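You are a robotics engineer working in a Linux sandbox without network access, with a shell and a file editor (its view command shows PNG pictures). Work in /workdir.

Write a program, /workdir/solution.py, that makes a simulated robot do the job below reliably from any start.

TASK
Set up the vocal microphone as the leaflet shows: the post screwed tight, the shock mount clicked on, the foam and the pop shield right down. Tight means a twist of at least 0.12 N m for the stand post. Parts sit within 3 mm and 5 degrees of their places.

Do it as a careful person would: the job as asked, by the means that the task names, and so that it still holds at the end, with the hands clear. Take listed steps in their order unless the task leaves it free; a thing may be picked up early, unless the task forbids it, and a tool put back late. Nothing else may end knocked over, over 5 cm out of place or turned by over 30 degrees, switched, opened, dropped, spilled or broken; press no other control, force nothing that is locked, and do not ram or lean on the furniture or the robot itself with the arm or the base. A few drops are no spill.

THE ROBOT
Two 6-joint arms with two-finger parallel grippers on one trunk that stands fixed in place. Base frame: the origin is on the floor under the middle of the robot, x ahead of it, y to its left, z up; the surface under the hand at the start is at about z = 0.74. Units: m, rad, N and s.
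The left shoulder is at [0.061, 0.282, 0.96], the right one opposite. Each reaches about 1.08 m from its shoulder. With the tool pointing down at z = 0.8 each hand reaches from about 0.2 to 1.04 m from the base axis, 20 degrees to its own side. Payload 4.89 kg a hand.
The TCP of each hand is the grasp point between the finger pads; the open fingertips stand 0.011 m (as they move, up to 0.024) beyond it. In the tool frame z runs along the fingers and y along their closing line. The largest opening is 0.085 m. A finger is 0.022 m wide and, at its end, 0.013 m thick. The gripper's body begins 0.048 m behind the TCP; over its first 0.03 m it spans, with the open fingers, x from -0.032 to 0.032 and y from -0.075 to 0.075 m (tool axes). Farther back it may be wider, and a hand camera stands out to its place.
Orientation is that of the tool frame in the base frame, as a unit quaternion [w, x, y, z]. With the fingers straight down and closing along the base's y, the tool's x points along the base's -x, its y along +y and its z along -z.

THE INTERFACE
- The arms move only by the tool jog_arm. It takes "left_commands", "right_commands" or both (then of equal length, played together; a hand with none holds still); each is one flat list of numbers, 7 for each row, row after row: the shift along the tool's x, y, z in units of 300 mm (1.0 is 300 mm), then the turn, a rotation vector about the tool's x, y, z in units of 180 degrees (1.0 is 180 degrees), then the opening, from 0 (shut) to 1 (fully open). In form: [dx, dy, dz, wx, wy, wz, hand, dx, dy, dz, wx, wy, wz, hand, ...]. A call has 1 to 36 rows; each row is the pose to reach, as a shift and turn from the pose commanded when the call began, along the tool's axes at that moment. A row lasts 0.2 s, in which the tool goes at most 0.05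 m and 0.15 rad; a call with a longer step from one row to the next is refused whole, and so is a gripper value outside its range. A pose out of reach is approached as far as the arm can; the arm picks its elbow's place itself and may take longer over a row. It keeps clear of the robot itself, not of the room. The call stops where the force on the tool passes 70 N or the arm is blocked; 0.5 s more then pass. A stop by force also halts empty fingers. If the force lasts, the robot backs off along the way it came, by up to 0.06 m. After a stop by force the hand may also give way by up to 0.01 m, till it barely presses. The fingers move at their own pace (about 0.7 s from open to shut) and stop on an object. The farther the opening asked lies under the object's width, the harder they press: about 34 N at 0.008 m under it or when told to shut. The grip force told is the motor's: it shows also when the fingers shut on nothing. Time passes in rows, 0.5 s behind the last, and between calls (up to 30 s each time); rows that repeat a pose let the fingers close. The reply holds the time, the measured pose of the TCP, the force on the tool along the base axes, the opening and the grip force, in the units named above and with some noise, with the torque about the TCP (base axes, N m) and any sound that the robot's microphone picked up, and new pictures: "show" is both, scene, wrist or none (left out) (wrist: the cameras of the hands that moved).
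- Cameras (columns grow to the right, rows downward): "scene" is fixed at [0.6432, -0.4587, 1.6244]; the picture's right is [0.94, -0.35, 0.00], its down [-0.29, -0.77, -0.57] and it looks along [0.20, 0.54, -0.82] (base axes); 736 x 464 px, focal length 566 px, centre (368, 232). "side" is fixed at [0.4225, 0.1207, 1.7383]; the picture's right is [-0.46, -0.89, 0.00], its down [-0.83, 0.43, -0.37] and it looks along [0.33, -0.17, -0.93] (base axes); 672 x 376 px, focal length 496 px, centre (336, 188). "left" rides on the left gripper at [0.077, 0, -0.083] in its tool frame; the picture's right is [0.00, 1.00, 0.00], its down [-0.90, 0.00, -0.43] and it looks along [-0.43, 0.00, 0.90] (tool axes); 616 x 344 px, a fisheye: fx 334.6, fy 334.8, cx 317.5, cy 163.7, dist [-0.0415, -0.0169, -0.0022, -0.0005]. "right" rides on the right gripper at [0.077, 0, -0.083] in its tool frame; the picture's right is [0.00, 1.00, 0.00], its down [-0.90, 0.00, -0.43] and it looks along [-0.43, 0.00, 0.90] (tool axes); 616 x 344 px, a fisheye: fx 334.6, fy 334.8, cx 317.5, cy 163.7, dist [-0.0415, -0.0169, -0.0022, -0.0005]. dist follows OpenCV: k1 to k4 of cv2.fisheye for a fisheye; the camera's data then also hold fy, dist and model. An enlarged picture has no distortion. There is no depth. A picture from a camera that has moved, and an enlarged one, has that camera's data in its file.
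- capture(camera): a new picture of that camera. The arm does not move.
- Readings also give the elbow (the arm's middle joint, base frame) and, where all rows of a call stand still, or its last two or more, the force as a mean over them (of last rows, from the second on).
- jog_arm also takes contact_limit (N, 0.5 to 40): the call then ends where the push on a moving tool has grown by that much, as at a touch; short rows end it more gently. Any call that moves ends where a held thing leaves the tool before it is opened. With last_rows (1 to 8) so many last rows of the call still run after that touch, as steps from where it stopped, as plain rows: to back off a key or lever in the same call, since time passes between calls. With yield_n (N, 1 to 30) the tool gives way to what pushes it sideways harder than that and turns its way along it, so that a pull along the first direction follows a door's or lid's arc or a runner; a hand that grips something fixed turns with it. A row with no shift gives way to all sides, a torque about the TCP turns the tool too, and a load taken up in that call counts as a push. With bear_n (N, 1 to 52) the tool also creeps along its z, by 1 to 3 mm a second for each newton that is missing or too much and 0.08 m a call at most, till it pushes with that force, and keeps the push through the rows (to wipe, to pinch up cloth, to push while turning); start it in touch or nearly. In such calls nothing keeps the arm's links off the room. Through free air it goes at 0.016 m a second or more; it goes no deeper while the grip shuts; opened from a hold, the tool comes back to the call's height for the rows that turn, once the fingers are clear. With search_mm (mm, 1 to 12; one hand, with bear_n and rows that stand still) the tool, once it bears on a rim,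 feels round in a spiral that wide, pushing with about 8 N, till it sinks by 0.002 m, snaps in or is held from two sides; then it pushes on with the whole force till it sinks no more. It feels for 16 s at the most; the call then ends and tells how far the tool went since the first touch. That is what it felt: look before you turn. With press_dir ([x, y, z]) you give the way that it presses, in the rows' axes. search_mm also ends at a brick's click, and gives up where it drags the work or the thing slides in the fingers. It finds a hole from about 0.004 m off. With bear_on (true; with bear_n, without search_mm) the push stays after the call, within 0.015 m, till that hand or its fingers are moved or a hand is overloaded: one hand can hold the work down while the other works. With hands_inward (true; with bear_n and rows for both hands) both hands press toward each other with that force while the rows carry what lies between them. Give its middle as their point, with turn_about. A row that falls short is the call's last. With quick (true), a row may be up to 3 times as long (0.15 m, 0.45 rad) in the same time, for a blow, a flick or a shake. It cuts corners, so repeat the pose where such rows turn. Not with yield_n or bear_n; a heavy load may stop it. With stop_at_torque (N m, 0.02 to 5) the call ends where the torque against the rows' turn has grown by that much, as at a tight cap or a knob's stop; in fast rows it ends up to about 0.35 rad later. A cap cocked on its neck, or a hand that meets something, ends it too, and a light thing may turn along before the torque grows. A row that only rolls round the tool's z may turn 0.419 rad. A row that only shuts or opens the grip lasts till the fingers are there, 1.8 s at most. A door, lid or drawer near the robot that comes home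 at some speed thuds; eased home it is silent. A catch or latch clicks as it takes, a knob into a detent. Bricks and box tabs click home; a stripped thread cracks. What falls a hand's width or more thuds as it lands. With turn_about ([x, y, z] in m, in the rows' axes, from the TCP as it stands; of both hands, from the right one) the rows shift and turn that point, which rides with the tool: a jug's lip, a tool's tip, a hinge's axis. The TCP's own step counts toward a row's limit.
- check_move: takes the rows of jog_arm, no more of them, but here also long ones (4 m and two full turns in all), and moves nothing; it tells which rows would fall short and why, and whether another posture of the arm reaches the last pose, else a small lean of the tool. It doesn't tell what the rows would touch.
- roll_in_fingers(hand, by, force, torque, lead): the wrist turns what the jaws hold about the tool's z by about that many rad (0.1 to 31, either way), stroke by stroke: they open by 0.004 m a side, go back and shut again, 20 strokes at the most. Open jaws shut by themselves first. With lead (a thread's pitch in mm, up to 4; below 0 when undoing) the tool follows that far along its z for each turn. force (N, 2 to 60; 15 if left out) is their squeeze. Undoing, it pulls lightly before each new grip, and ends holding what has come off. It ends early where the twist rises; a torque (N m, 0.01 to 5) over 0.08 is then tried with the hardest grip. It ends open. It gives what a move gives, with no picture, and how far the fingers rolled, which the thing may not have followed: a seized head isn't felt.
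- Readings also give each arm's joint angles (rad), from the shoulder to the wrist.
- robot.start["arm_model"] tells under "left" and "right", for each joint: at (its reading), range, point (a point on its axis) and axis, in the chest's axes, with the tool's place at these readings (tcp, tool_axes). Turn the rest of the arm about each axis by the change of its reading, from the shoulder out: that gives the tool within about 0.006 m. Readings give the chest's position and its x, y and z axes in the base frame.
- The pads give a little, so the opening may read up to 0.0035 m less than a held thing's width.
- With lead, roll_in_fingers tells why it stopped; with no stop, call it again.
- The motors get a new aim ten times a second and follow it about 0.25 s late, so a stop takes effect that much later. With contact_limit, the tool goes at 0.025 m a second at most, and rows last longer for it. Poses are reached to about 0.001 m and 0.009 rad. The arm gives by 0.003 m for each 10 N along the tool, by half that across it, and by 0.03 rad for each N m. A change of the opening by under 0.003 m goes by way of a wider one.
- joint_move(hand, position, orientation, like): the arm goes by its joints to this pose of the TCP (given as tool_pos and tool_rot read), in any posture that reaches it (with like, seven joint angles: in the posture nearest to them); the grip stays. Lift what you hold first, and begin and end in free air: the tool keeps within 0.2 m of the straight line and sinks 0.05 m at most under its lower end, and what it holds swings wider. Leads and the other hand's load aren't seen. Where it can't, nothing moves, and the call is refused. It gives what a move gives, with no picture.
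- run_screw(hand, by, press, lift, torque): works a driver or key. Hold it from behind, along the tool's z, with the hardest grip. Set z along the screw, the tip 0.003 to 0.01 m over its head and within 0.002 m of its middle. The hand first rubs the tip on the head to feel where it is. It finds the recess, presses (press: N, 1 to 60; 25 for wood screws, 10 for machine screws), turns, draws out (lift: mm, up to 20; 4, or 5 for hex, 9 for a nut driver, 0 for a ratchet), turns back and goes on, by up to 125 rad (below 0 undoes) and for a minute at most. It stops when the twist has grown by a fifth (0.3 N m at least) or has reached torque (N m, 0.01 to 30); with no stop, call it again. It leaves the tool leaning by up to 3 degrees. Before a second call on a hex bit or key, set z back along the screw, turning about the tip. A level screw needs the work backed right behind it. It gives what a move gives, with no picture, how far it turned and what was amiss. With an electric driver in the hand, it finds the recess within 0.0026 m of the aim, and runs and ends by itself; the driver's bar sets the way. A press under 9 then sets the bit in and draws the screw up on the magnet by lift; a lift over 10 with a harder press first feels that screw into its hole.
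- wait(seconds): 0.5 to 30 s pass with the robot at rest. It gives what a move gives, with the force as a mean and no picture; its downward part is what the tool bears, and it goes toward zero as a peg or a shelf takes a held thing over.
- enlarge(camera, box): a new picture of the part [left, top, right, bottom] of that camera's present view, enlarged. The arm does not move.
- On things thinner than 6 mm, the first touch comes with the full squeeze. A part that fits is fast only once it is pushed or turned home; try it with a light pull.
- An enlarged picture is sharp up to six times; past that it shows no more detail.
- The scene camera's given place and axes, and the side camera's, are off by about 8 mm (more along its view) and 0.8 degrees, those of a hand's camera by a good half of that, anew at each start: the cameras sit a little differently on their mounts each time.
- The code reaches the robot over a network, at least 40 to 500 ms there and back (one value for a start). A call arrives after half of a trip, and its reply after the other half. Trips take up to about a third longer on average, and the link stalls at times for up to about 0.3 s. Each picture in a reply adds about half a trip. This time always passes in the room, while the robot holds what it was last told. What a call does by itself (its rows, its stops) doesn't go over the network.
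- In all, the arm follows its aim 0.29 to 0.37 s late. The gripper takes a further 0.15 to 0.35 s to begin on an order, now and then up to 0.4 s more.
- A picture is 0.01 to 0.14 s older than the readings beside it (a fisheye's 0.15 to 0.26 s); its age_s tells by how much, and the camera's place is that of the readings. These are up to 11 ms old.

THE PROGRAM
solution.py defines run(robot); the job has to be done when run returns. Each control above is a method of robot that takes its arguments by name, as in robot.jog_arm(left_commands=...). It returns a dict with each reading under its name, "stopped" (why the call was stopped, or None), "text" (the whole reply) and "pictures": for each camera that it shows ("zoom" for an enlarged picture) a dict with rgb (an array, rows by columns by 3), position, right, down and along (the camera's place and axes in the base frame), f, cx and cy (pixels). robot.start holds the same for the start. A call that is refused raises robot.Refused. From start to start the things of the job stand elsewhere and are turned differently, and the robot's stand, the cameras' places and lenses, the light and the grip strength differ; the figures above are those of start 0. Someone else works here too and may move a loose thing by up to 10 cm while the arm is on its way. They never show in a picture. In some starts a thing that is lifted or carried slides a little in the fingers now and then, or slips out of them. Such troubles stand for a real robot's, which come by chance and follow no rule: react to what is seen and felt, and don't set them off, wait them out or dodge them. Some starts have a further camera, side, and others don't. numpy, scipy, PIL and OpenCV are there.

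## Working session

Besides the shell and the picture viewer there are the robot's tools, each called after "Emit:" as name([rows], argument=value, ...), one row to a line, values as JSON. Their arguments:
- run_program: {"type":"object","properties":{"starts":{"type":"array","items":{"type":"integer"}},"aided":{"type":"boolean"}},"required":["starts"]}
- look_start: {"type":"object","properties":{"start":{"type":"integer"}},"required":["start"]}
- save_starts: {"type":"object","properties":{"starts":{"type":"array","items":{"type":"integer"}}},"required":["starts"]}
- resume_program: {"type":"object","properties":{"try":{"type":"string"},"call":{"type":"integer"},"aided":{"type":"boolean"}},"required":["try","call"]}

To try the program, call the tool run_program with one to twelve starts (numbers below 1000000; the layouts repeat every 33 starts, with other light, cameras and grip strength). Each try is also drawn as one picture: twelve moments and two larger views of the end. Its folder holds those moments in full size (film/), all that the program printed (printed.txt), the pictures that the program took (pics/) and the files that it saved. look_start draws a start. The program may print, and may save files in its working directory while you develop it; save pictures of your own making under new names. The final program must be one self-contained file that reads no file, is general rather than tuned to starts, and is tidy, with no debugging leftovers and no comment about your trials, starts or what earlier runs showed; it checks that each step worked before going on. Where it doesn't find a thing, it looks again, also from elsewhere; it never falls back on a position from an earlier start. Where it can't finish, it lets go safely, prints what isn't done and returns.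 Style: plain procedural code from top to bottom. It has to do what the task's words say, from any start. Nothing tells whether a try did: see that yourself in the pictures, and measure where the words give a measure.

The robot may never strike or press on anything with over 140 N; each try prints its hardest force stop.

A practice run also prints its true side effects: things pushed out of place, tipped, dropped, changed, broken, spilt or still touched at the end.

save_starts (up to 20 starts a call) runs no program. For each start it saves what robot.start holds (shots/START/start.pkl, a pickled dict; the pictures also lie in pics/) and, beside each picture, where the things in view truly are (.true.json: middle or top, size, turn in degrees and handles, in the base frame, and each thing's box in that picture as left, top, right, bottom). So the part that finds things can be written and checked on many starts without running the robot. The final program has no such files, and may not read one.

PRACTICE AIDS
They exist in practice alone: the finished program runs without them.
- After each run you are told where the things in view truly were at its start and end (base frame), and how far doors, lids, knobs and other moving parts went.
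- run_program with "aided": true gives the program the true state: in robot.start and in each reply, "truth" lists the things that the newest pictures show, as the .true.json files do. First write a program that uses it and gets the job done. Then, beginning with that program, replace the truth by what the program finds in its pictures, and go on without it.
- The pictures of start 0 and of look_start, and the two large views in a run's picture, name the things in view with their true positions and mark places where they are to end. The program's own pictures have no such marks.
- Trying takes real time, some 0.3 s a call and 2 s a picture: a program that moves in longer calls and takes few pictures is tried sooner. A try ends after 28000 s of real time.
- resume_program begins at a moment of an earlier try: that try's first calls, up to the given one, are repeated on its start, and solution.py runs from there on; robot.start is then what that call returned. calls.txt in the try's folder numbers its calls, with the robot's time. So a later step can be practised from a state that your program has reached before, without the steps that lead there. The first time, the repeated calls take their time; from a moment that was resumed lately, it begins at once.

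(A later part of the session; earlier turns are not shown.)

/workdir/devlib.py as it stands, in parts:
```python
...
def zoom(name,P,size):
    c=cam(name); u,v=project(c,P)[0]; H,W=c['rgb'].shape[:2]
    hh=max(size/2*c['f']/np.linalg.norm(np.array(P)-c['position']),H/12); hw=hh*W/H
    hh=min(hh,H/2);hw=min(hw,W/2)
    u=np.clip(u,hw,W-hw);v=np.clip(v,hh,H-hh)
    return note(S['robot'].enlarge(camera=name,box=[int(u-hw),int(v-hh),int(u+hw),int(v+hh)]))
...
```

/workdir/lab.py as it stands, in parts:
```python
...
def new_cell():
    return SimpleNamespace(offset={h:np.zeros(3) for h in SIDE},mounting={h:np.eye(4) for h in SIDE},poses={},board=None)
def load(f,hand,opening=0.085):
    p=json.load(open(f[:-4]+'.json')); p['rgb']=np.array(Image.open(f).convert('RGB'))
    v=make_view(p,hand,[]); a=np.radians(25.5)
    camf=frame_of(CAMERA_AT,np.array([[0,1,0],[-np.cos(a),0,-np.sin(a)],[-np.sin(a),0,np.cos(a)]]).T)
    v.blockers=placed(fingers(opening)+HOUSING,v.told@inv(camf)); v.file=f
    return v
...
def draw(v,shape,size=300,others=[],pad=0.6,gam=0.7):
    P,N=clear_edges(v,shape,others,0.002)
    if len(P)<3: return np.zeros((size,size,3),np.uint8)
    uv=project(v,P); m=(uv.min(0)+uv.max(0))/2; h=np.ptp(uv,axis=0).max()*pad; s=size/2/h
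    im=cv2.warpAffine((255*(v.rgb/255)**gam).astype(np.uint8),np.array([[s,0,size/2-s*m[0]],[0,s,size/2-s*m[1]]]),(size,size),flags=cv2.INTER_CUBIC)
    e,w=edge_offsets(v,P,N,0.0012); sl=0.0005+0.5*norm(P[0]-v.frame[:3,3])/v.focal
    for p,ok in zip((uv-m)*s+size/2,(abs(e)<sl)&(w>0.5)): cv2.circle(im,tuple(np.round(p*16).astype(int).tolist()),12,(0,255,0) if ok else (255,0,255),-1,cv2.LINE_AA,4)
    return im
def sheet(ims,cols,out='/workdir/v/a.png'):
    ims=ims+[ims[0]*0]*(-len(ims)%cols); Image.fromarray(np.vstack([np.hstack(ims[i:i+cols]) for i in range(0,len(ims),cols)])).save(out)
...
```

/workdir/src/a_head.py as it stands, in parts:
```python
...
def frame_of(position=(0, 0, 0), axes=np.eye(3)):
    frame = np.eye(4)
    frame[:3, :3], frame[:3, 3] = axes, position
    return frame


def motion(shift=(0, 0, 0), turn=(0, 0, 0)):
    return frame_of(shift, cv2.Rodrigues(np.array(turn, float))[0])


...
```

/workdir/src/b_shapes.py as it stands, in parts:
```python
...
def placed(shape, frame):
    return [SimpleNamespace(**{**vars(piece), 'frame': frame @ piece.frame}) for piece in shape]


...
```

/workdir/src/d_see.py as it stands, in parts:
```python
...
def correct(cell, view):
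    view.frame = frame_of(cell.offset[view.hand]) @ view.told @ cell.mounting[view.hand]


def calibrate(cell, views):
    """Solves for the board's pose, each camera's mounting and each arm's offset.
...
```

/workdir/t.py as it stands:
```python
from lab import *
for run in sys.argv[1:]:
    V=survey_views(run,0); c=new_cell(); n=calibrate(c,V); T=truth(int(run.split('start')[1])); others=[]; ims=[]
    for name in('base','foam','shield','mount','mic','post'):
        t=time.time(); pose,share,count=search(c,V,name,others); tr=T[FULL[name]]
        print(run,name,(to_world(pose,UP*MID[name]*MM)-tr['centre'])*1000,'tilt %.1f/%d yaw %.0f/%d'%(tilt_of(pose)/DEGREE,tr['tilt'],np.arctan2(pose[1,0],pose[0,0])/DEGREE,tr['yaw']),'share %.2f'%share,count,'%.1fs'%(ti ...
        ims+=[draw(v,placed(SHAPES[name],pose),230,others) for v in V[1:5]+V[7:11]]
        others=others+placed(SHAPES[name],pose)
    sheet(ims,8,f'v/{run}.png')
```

View /workdir/v/020_start33.png

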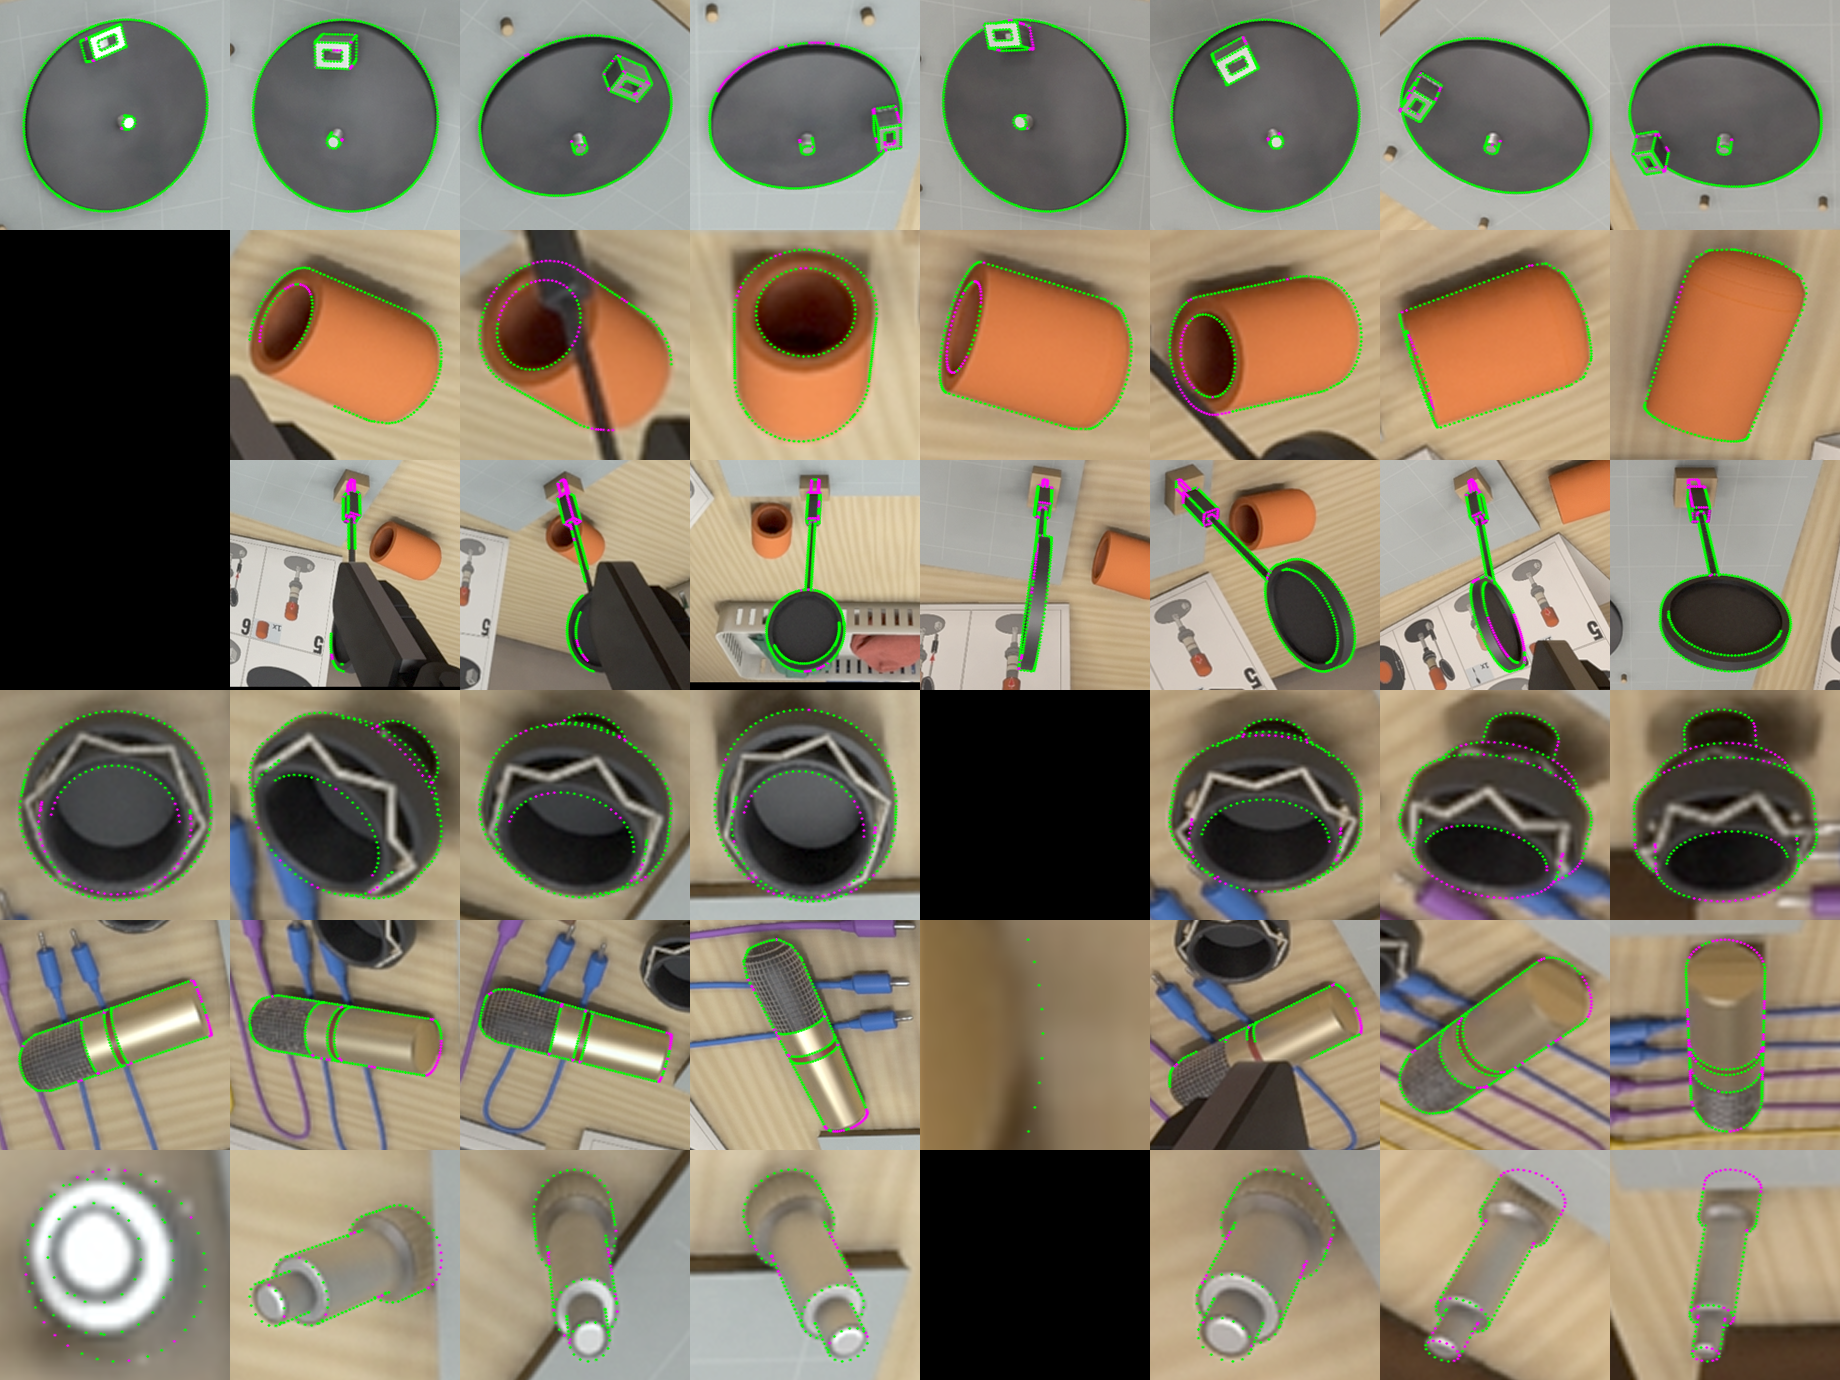

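```bash
cd /workdir; python -m cProfile -s cumtime t.py 020_start33 | grep -v importlib | head -48 | cut -c1-150
```

```text
020_start33 base [-0.054  0.053  0.001] tilt 0.0/0 yaw 12/12 share 0.90 2701 12.0s
020_start33 foam [-0.012  0.675 -0.007] tilt 92.0/90 yaw 80/171 share 0.76 1270 18.0s
020_start33 shield [-0.159  0.932 -0.312] tilt 0.9/1 yaw -90/-90 share 0.77 2284 24.1s
020_start33 mount [ 0.092  0.11  -0.   ] tilt 0.0/0 yaw -21/-79 share 0.76 1352 4.9s
020_start33 mic [-0.084  1.717 -0.355] tilt 86.8/87 yaw 97/3 share 0.75 1536 24.8s
020_start33 post [-0.058 -0.017 -0.   ] tilt 0.0/0 yaw -93/-29 share 0.74 738 7.1s
         10511797 function calls (10445465 primitive calls) in 99.415 seconds

   Ordered by: cumulative time

   ncalls  tottime  percall  cumtime  percall filename:lineno(function)
    420/1    0.009    0.000   99.417   99.417 {built-in method builtins.exec}
        1    0.002    0.002   99.417   99.417 t.py:1(<module>)
        6    0.027    0.005   90.891   15.148 e_fit.py:211(search)
        8    0.106    0.013   49.891    6.236 e_fit.py:179(best_guesses)
      128   17.377    0.136   29.391    0.230 e_fit.py:128(match)
     3000    0.195    0.000   23.701    0.008 e_fit.py:4(clear_edges)
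69797/20531    0.032    0.000   19.684    0.001 {built-in method builtins.max}
      360    0.005    0.000   19.670    0.055 e_fit.py:223(<lambda>)
      360    0.045    0.000   19.656    0.055 e_fit.py:63(support)
      192    7.488    0.039   19.452    0.101 e_fit.py:106(edge_maps)
     2874    0.618    0.000   16.250    0.006 b_shapes.py:101(visible_edges)
   413748   15.239    0.000   15.239    0.000 {method 'reduce' of 'numpy.ufunc' objects}
     5596    2.847    0.001   13.519    0.002 b_shapes.py:56(ray_gap)
        8    0.496    0.062   11.557    1.445 e_fit.py:160(guesses)
        8    0.161    0.020    9.833    1.229 e_fit.py:96(tint_votes)
       22    0.160    0.007    9.722    0.442 e_fit.py:33(fit)
       16    0.001    0.000    8.638    0.540 e_fit.py:199(settle)
     6416    0.973    0.000    8.461    0.001 b_shapes.py:77(piece_lines)
    12599    1.957    0.000    8.007    0.001 b_shapes.py:31(distance_to)
    24714    3.632    0.000    6.299    0.000 d_see.py:14(project)
       96    0.452    0.005    5.813    0.061 e_fit.py:82(tint_map)
     3456    0.865    0.000    5.706    0.002 e_fit.py:16(edge_offsets)
   153521    0.164    0.000    5.607    0.000 {method 'sum' of 'numpy.ndarray' objects}
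   153521    0.087    0.000    5.443    0.000 _methods.py:49(_sum)
     1836    0.129    0.000    4.853    0.003 d_see.py:30(open_pixels)
   238444    1.838    0.000    4.589    0.000 _linalg.py:2623(norm)
    52438    0.906    0.000    3.931    0.000 b_shapes.py:72(line_points)
        1    0.090    0.090    3.920    3.920 d_see.py:96(calibrate)
    66562    3.612    0.000    3.612    0.000 a_head.py:76(to_local)
      116    0.001    0.000    3.566    0.031 fromnumeric.py:2962(ptp)
      116    0.040    0.000    3.565    0.031 _methods.py:234(_ptp)
       58    0.008    0.000    3.127    0.054 __init__.py:1(<module>)
       84    0.526    0.006    3.078    0.037 d_see.py:73(grid_offsets)
     4912    0.075    0.000    2.540    0.001 _interpolation.py:374(map_coordinates)
    20806    0.156    0.000    2.535    0.000 a_head.py:80(lattice)
     1536    2.530    0.002    2.530    0.002 {dilate}
    14650    0.537    0.000    2.480    0.000 _methods.py:117(_mean)
```

```bash
cd /workdir; cat > t.py <<'E'
from lab import *
import os
if not os.path.exists('cell1.pkl'):
    fs=sorted(glob.glob('runs/011_start1/pics/*zoom.png')); V=[load(f,'right' if i<16 else 'left') for i,f in enumerate(fs)]
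    c=new_cell(); print(calibrate(c,V)); P={}
    for n,p in dict(base=motion((0.640,0.147,0.752),UP*-65*DEGREE),post=frame_of((0.679,-0.145,0.74)),mount=frame_of((0.745,-0.056,0.752)),mic=frame_of((0.848,-0.013,0.752)),foam=frame_of((0.801,0.1,0.752))).items():
        P[n]=fit(V,SHAPES[n],p,[],p,FLAT,0.003)[0]; print(n,P[n][:3,3]*1000)
    c.poses=P; pickle.dump(c,open('cell1.pkl','wb'))
c=pickle.load(open('cell1.pkl','rb'))
def L(run,n,h='right'):
    v=load(f'runs/{run}_start1/pics/{n:03d}_zoom.png',h); correct(c,v); return v
if __name__=='__main__':
  ims=[]
  for name,n in(('post',35),('mount',36),('mic',37),('foam',38),('base',34),('base',39)):
    v=L('007',n); p=c.poses[name]; p2,s,k=fit([v],SHAPES[name],p,[],p,[3e-4]*3+[1e-4]*3,0.002); print(name,(p2-p)[:3,3]*1000,s)
    ims.append(draw(v,placed(SHAPES[name],p2),620,pad=0.55)[::-1,::-1])
  sheet(ims,3)
E
python t.py
```

```text
{'left': np.int64(1952), 'right': np.int64(1898)}
base [639.944 146.929 752.002]
post [ 678.854 -145.364  740.   ]
mount [744.853 -56.306 751.999]
mic [847.685 -13.451 751.998]
foam [801.189  99.832 752.   ]
post [-0.004 -0.003 -0.012] 0.22466995
mount [-0.006 -0.006 -0.036] 0.13918579
mic [-0.009 -0.028 -0.004] 0.20937137
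foam [ 0.006 -0.034 -0.007] 0.056358222
base [ 0.002 -0.    -0.011] 0.2372585
base [-0.006  0.008 -0.007] 0.23031989
```

View /workdir/v/a.png

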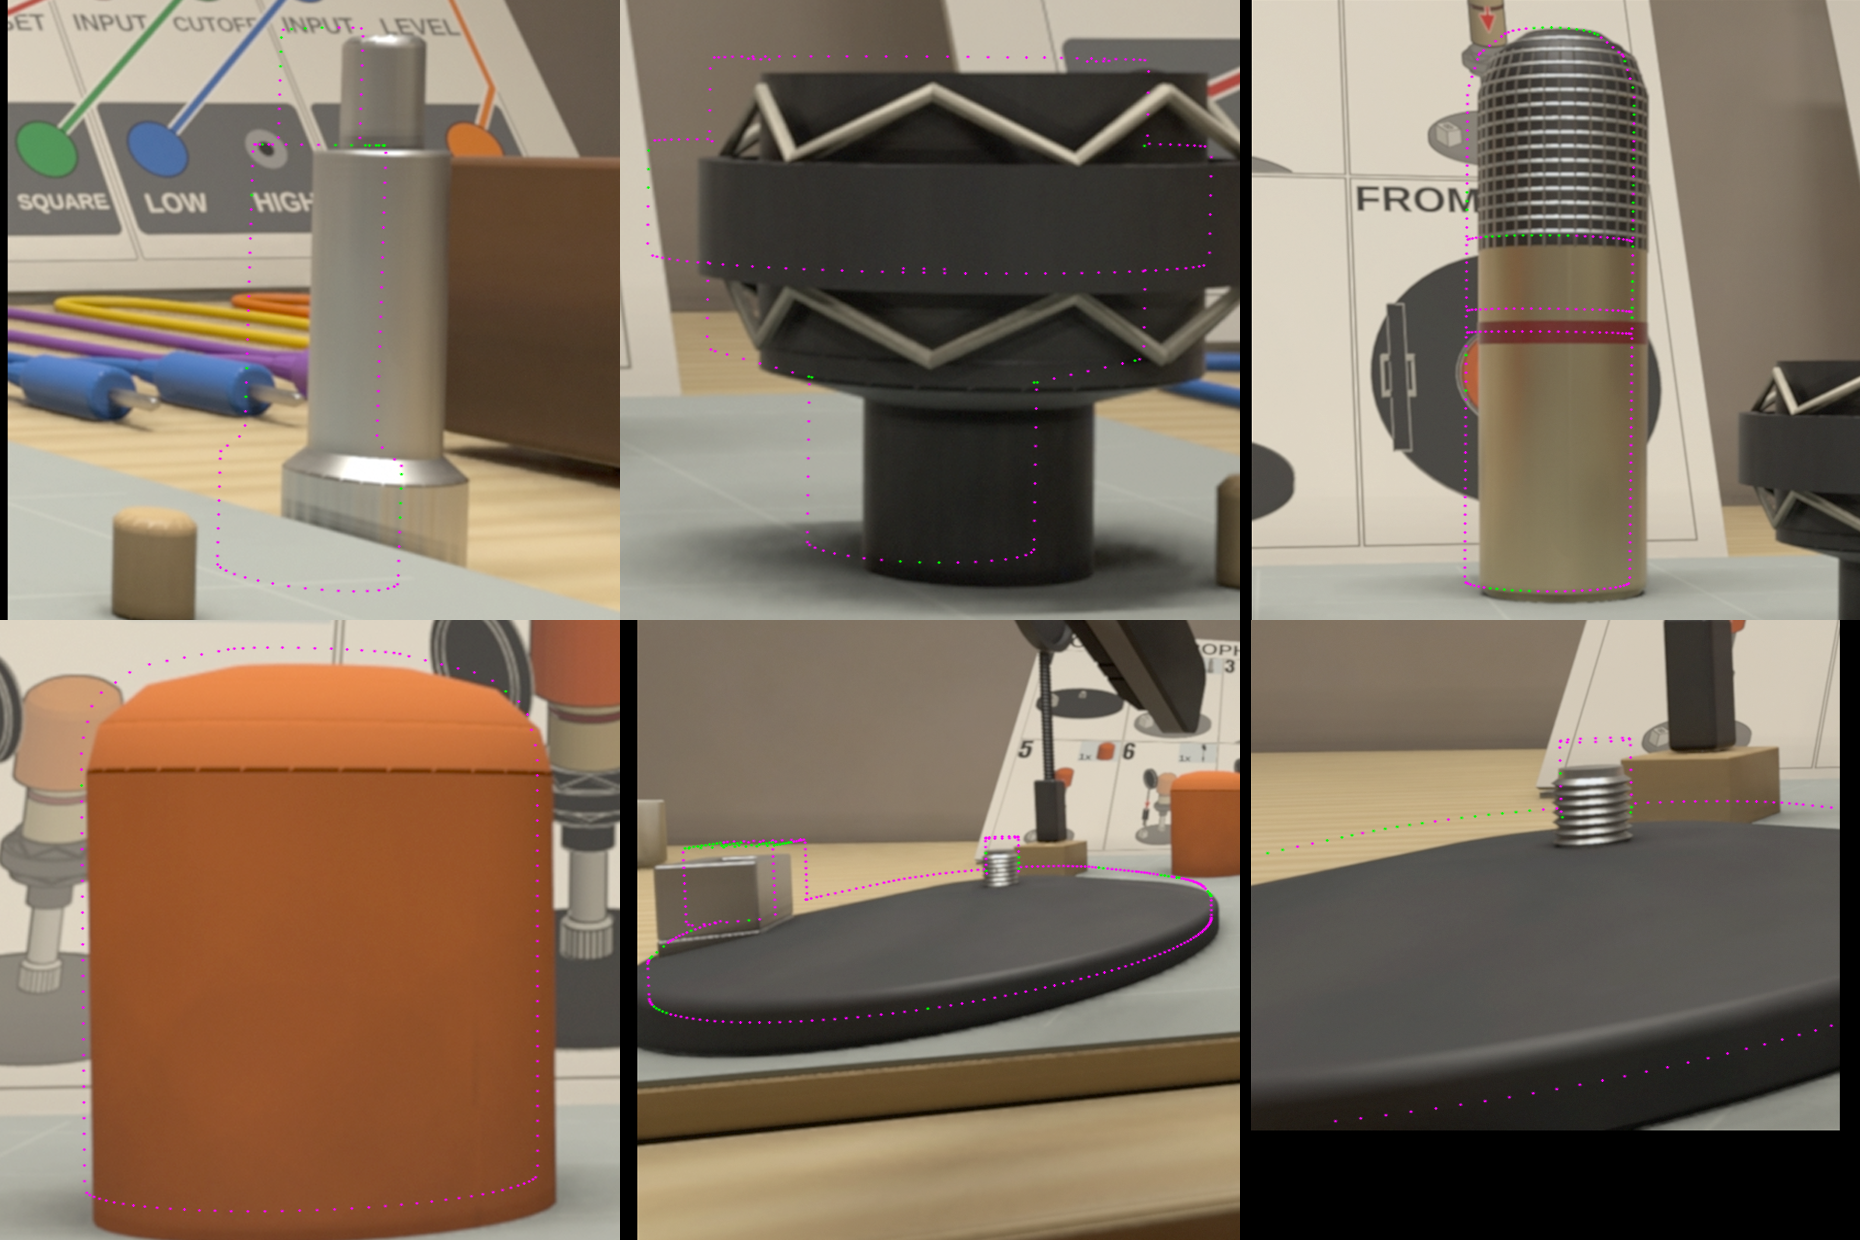

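```bash
cd /workdir; ls; ls runs 2>/dev/null; wc -l src/*.py; cat src/a_head.py src/b_shapes.py
```

```text
__pycache__
cal7.npy
cell1.pkl
devlib.py
fit0.py
grid.py
grid1.pkl
grid17.pkl
kin.py
lab.py
lst.py
mont.py
off.py
pics
pics.py
rect.py
runs
shots
solution.py
src
start0
t.py
t2.py
v
003_start0
004_start1
005_start1
006_start1
007_start1
008_start1
009_start1
010_start1
010_start17
011_start1
011_start17
012_start1
013_start1
014_start1
015_start1
016_start1
017_start1
018_start1
019_start33
019_start35
019_start40
020_start33
020_start35
   82 src/a_head.py
  131 src/b_shapes.py
   73 src/c_arm.py
  145 src/d_see.py
  229 src/e_fit.py
  660 total
"""Sets up the vocal microphone: post, shock mount, microphone, foam and pop shield.

The hand cameras are calibrated on the grid of the work board, and the parts are found by
matching their shapes to the pictures. For each part one hand works while the other watches.
"""
from itertools import combinations, product
from types import SimpleNamespace

import cv2
import numpy as np
from numpy.linalg import inv, norm
from scipy import ndimage
from scipy.spatial import cKDTree
from scipy.spatial.distance import cdist
from scipy.spatial.transform import Rotation

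MM = 0.001
DEGREE = np.pi / 180
UP = np.array([0.0, 0.0, 1.0])
TABLE_TOP, BOARD_TOP = 0.740, 0.752
BOARD_HALF = np.array([0.175, 0.180])
GRID_PITCH = 0.05
WORK_LOW, WORK_HIGH = np.array([0.46, -0.48]), np.array([1.10, 0.54])


class Trouble(Exception):
    """A step did not go as planned."""


# ---------------------------------------------------------------- frames

def unit(v):
    return v / np.maximum(norm(v, axis=-1, keepdims=True), 1e-12)


def frame_of(position=(0, 0, 0), axes=np.eye(3)):
    frame = np.eye(4)
    frame[:3, :3], frame[:3, 3] = axes, position
    return frame


def motion(shift=(0, 0, 0), turn=(0, 0, 0)):
    return frame_of(shift, cv2.Rodrigues(np.array(turn, float))[0])


def spun(angle):
    return motion(turn=UP * angle)


def raised(frame, height):
    return frame_of(UP * height) @ frame


def backed(frame, distance):
    return frame @ frame_of(-UP * distance)


def turn_of(frame):
    return Rotation.from_matrix(frame[:3, :3]).as_rotvec()


def tilt_of(frame):
    return np.arccos(np.clip(frame[2, 2], -1, 1))


def along_axis(position, axis):
    """A frame with the given z axis, whose x axis points as far up as it can."""
    x = UP - axis * axis[2] if abs(axis[2]) < 0.9999 else np.array([1.0, 0, 0]) - axis * axis[0]
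    return frame_of(position, np.c_[unit(x), np.cross(axis, unit(x)), axis])


def to_world(frame, points):
    return points @ frame[:3, :3].T + frame[:3, 3]


def to_local(frame, points):
    return (points - frame[:3, 3]) @ frame[:3, :3]


def lattice(*ranges):
    return np.stack(np.meshgrid(*ranges, indexing='ij'), -1)


# ---------------------------------------------------------------- shapes

def turned(outline, creases=(), frame=np.eye(4)):
    """A solid of revolution from its (radius, height) outline in mm, bottom first.
    The corners numbered in creases show as lines."""
    outline = np.array(outline, float)
    radius, low, high = outline[:, 0].max(), outline[:, 1].min(), outline[:, 1].max()
    section = np.float32(np.r_[outline, outline[::-1] * [-1, 1]])
    depth = [[-cv2.pointPolygonTest(section, (r, z), True) for r in np.arange(radius + 30)]
             for z in np.arange(low - 30, high + 30)]
    return SimpleNamespace(outline=outline * MM, creases=creases, depth=np.array(depth) * MM,
                           low=(low - 30) * MM, frame=frame, middle=UP * (low + high) / 2 * MM,
                           half=np.array([radius, radius, (high - low) / 2]) * MM)


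def block(middle, size):
    """A box, in mm."""
    return SimpleNamespace(outline=None, frame=frame_of(np.array(middle) * MM), middle=np.zeros(3),
                           half=np.array(size) * MM / 2)


def placed(shape, frame):
    return [SimpleNamespace(**{**vars(piece), 'frame': frame @ piece.frame}) for piece in shape]


def corners_of(piece):
    return to_world(piece.frame, piece.middle + lattice(*[(-1, 1)] * 3).reshape(-1, 3) * piece.half)


def distance_to(shape, points):
    """The signed distance from each point to the surface of a list of pieces."""
    result = np.ones(points.shape[:-1])
    for piece in shape:
        local = to_local(piece.frame, points)
        if piece.outline is None:
            over = np.abs(local) - piece.half
            gap = norm(np.maximum(over, 0), axis=-1) + np.minimum(over.max(-1), 0)
        else:
            row, col = (local[..., 2] - piece.low) / MM, np.hypot(local[..., 0], local[..., 1]) / MM
            i, j = np.clip(row, 0, len(piece.depth) - 1), np.minimum(col, piece.depth.shape[1] - 1)
            gap = ndimage.map_coordinates(piece.depth, [i, j], order=1) + np.hypot(row - i, col - j) * MM
        result = np.minimum(result, gap)
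    return result


def surface_points(shape, spacing=5 * MM):
    points = []
    for piece in shape:
        grid = lattice(*(np.linspace(-h, h, int(2 * h / spacing) + 2) for h in piece.half)).reshape(-1, 3)
        grid = to_world(piece.frame, grid + piece.middle)
        points.append(grid[np.abs(distance_to([piece], grid)) <= spacing / 2])
    return np.concatenate(points)


def ray_gap(shape, points, eye, start=1.5 * MM):
    """How closely the line from each point to the eye passes the shape; below zero it runs through it."""
    sight, length = unit(eye - points), norm(eye - points, axis=1)
    gap = np.ones(len(points))
    for piece in shape:
        radius, offset = norm(piece.half) + 3 * MM, to_world(piece.frame, piece.middle) - points
        nearest = (offset * sight).sum(1)
        near = (norm(offset - sight * nearest[:, None], axis=1) < radius) & (nearest + radius > start)
        if near.any():
            first = np.maximum(nearest[near] - radius, start)
            steps = np.linspace(first, np.minimum(nearest[near] + radius, length[near]), 32)
            samples = points[near] + sight[near] * steps[..., None]
            gap[near] = np.minimum(gap[near], distance_to([piece], samples).min(0))
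    return gap


def line_points(a, b, spacing):
    count = max(1, round(norm(b - a) / spacing))
    return a + np.outer((np.arange(count) + 0.5) / count, b - a), np.tile(unit(b - a), (count, 1))


def piece_lines(piece, eye, spacing):
    """Points and tangents of the lines that a piece may show to the eye, in its own frame."""
    if piece.outline is None:
        corners = np.unique(lattice(*[(-1, 1)] * 3).reshape(-1, 3) * piece.half + 0.0, axis=0)
        return [line_points(a, b, spacing) for a, b in combinations(corners, 2) if (a != b).sum() == 1]
    outline, lines = piece.outline, []
    normals = unit(np.diff(outline, axis=0)[:, ::-1] * [1, -1])
    bearing = np.arctan2(eye[1], eye[0])
    # A face of the outline looks at the eye where slope * cos(angle) exceeds its level.
    slope, level = normals[:, 0] * np.hypot(*eye[:2]), (normals * (outline[:-1] - [0, eye[2]])).sum(1)
    for k, (radius, height) in enumerate(outline[:-1]):
        if abs(level[k]) < slope[k]:
            for angle in bearing + np.arccos(level[k] / slope[k]) * np.array([-1, 1]):
                a, b = (np.array([r * np.cos(angle), r * np.sin(angle), z]) for r, z in outline[k:k + 2])
                lines.append(line_points(a, b, spacing))
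        if radius > 0:
            angles = np.linspace(0, 2 * np.pi, max(12, round(2 * np.pi * radius / spacing)), endpoint=False)
            before, after = (slope[face] * np.cos(angles) > level[face] for face in (k - 1, k))
            angles = bearing + angles[before | after if k in piece.creases else before != after]
            c, s = np.cos(angles), np.sin(angles)
            lines.append((np.c_[radius * c, radius * s, height + 0 * c], np.c_[-s, c, 0 * c]))
    return lines


def visible_edges(shape, eye, spacing):
    """The edge points of a shape that the eye sees, and their normals across the line of sight."""
    points, tangents = [], []
    for piece in shape:
        for p, t in piece_lines(piece, to_local(piece.frame, eye), spacing):
            points.append(to_world(piece.frame, p))
            tangents.append(t @ piece.frame[:3, :3].T)
    points = np.concatenate(points)
    across = np.cross(np.concatenate(tangents), unit(eye - points))
    seen = (norm(across, axis=1) > 0.15) & (ray_gap(shape, points, eye) > -0.3 * MM)
    return points[seen], unit(across[seen])


# ---------------------------------------------------------------- the parts

SHAPES = dict(
    base=[turned([(0, 0), (70, 0), (70, 8), (68, 10.5), (55, 14), (35, 18.5), (14, 21), (4.6, 21),
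                  (4.6, 33.5), (0, 33.5)], creases=(8,)),
          block((-57, 0, 24), (15, 23, 20)), block((-57, 0, 34), (6.6, 12.6, 0))],
    post=[turned([(0, 0), (11, 0), (11, 16), (8, 19), (8, 60), (4.9, 60), (4.9, 76), (0, 76)], creases=(4, 6))],
    mount=[turned([(0, 0), (12, 0), (12, 18), (23, 21), (23, 31), (29.5, 31), (29.5, 43), (23, 43), (23, 52),
                   (19.5, 52), (19.5, 24), (0, 24)])],
    mic=[turned([(0, 0), (19, 0), (19, 57), (19, 62), (19, 78), (19, 112), (16.5, 120), (11, 124.5), (0, 125)],
                creases=(2, 3, 4))],
    foam=[turned([(0, 55), (19.5, 55), (19.5, 0), (28, 0), (28, 56), (26.5, 62), (21.5, 66), (11, 68.5), (0, 69)],
                 creases=(2,))],
    shield=[turned([(0, -1), (35, -1), (35, -4), (40, -4), (40, 4), (35, 4), (35, 1), (0, 1)],
                   frame=motion((0, 0, 0.184), (0, np.pi / 2, 0))),
            turned([(0, 58), (3, 58), (3, 144), (0, 144)]), block((0, 0, 40), (13, 14, 36)),
            block((0, 0, 11), (4, 9, 22))])
```

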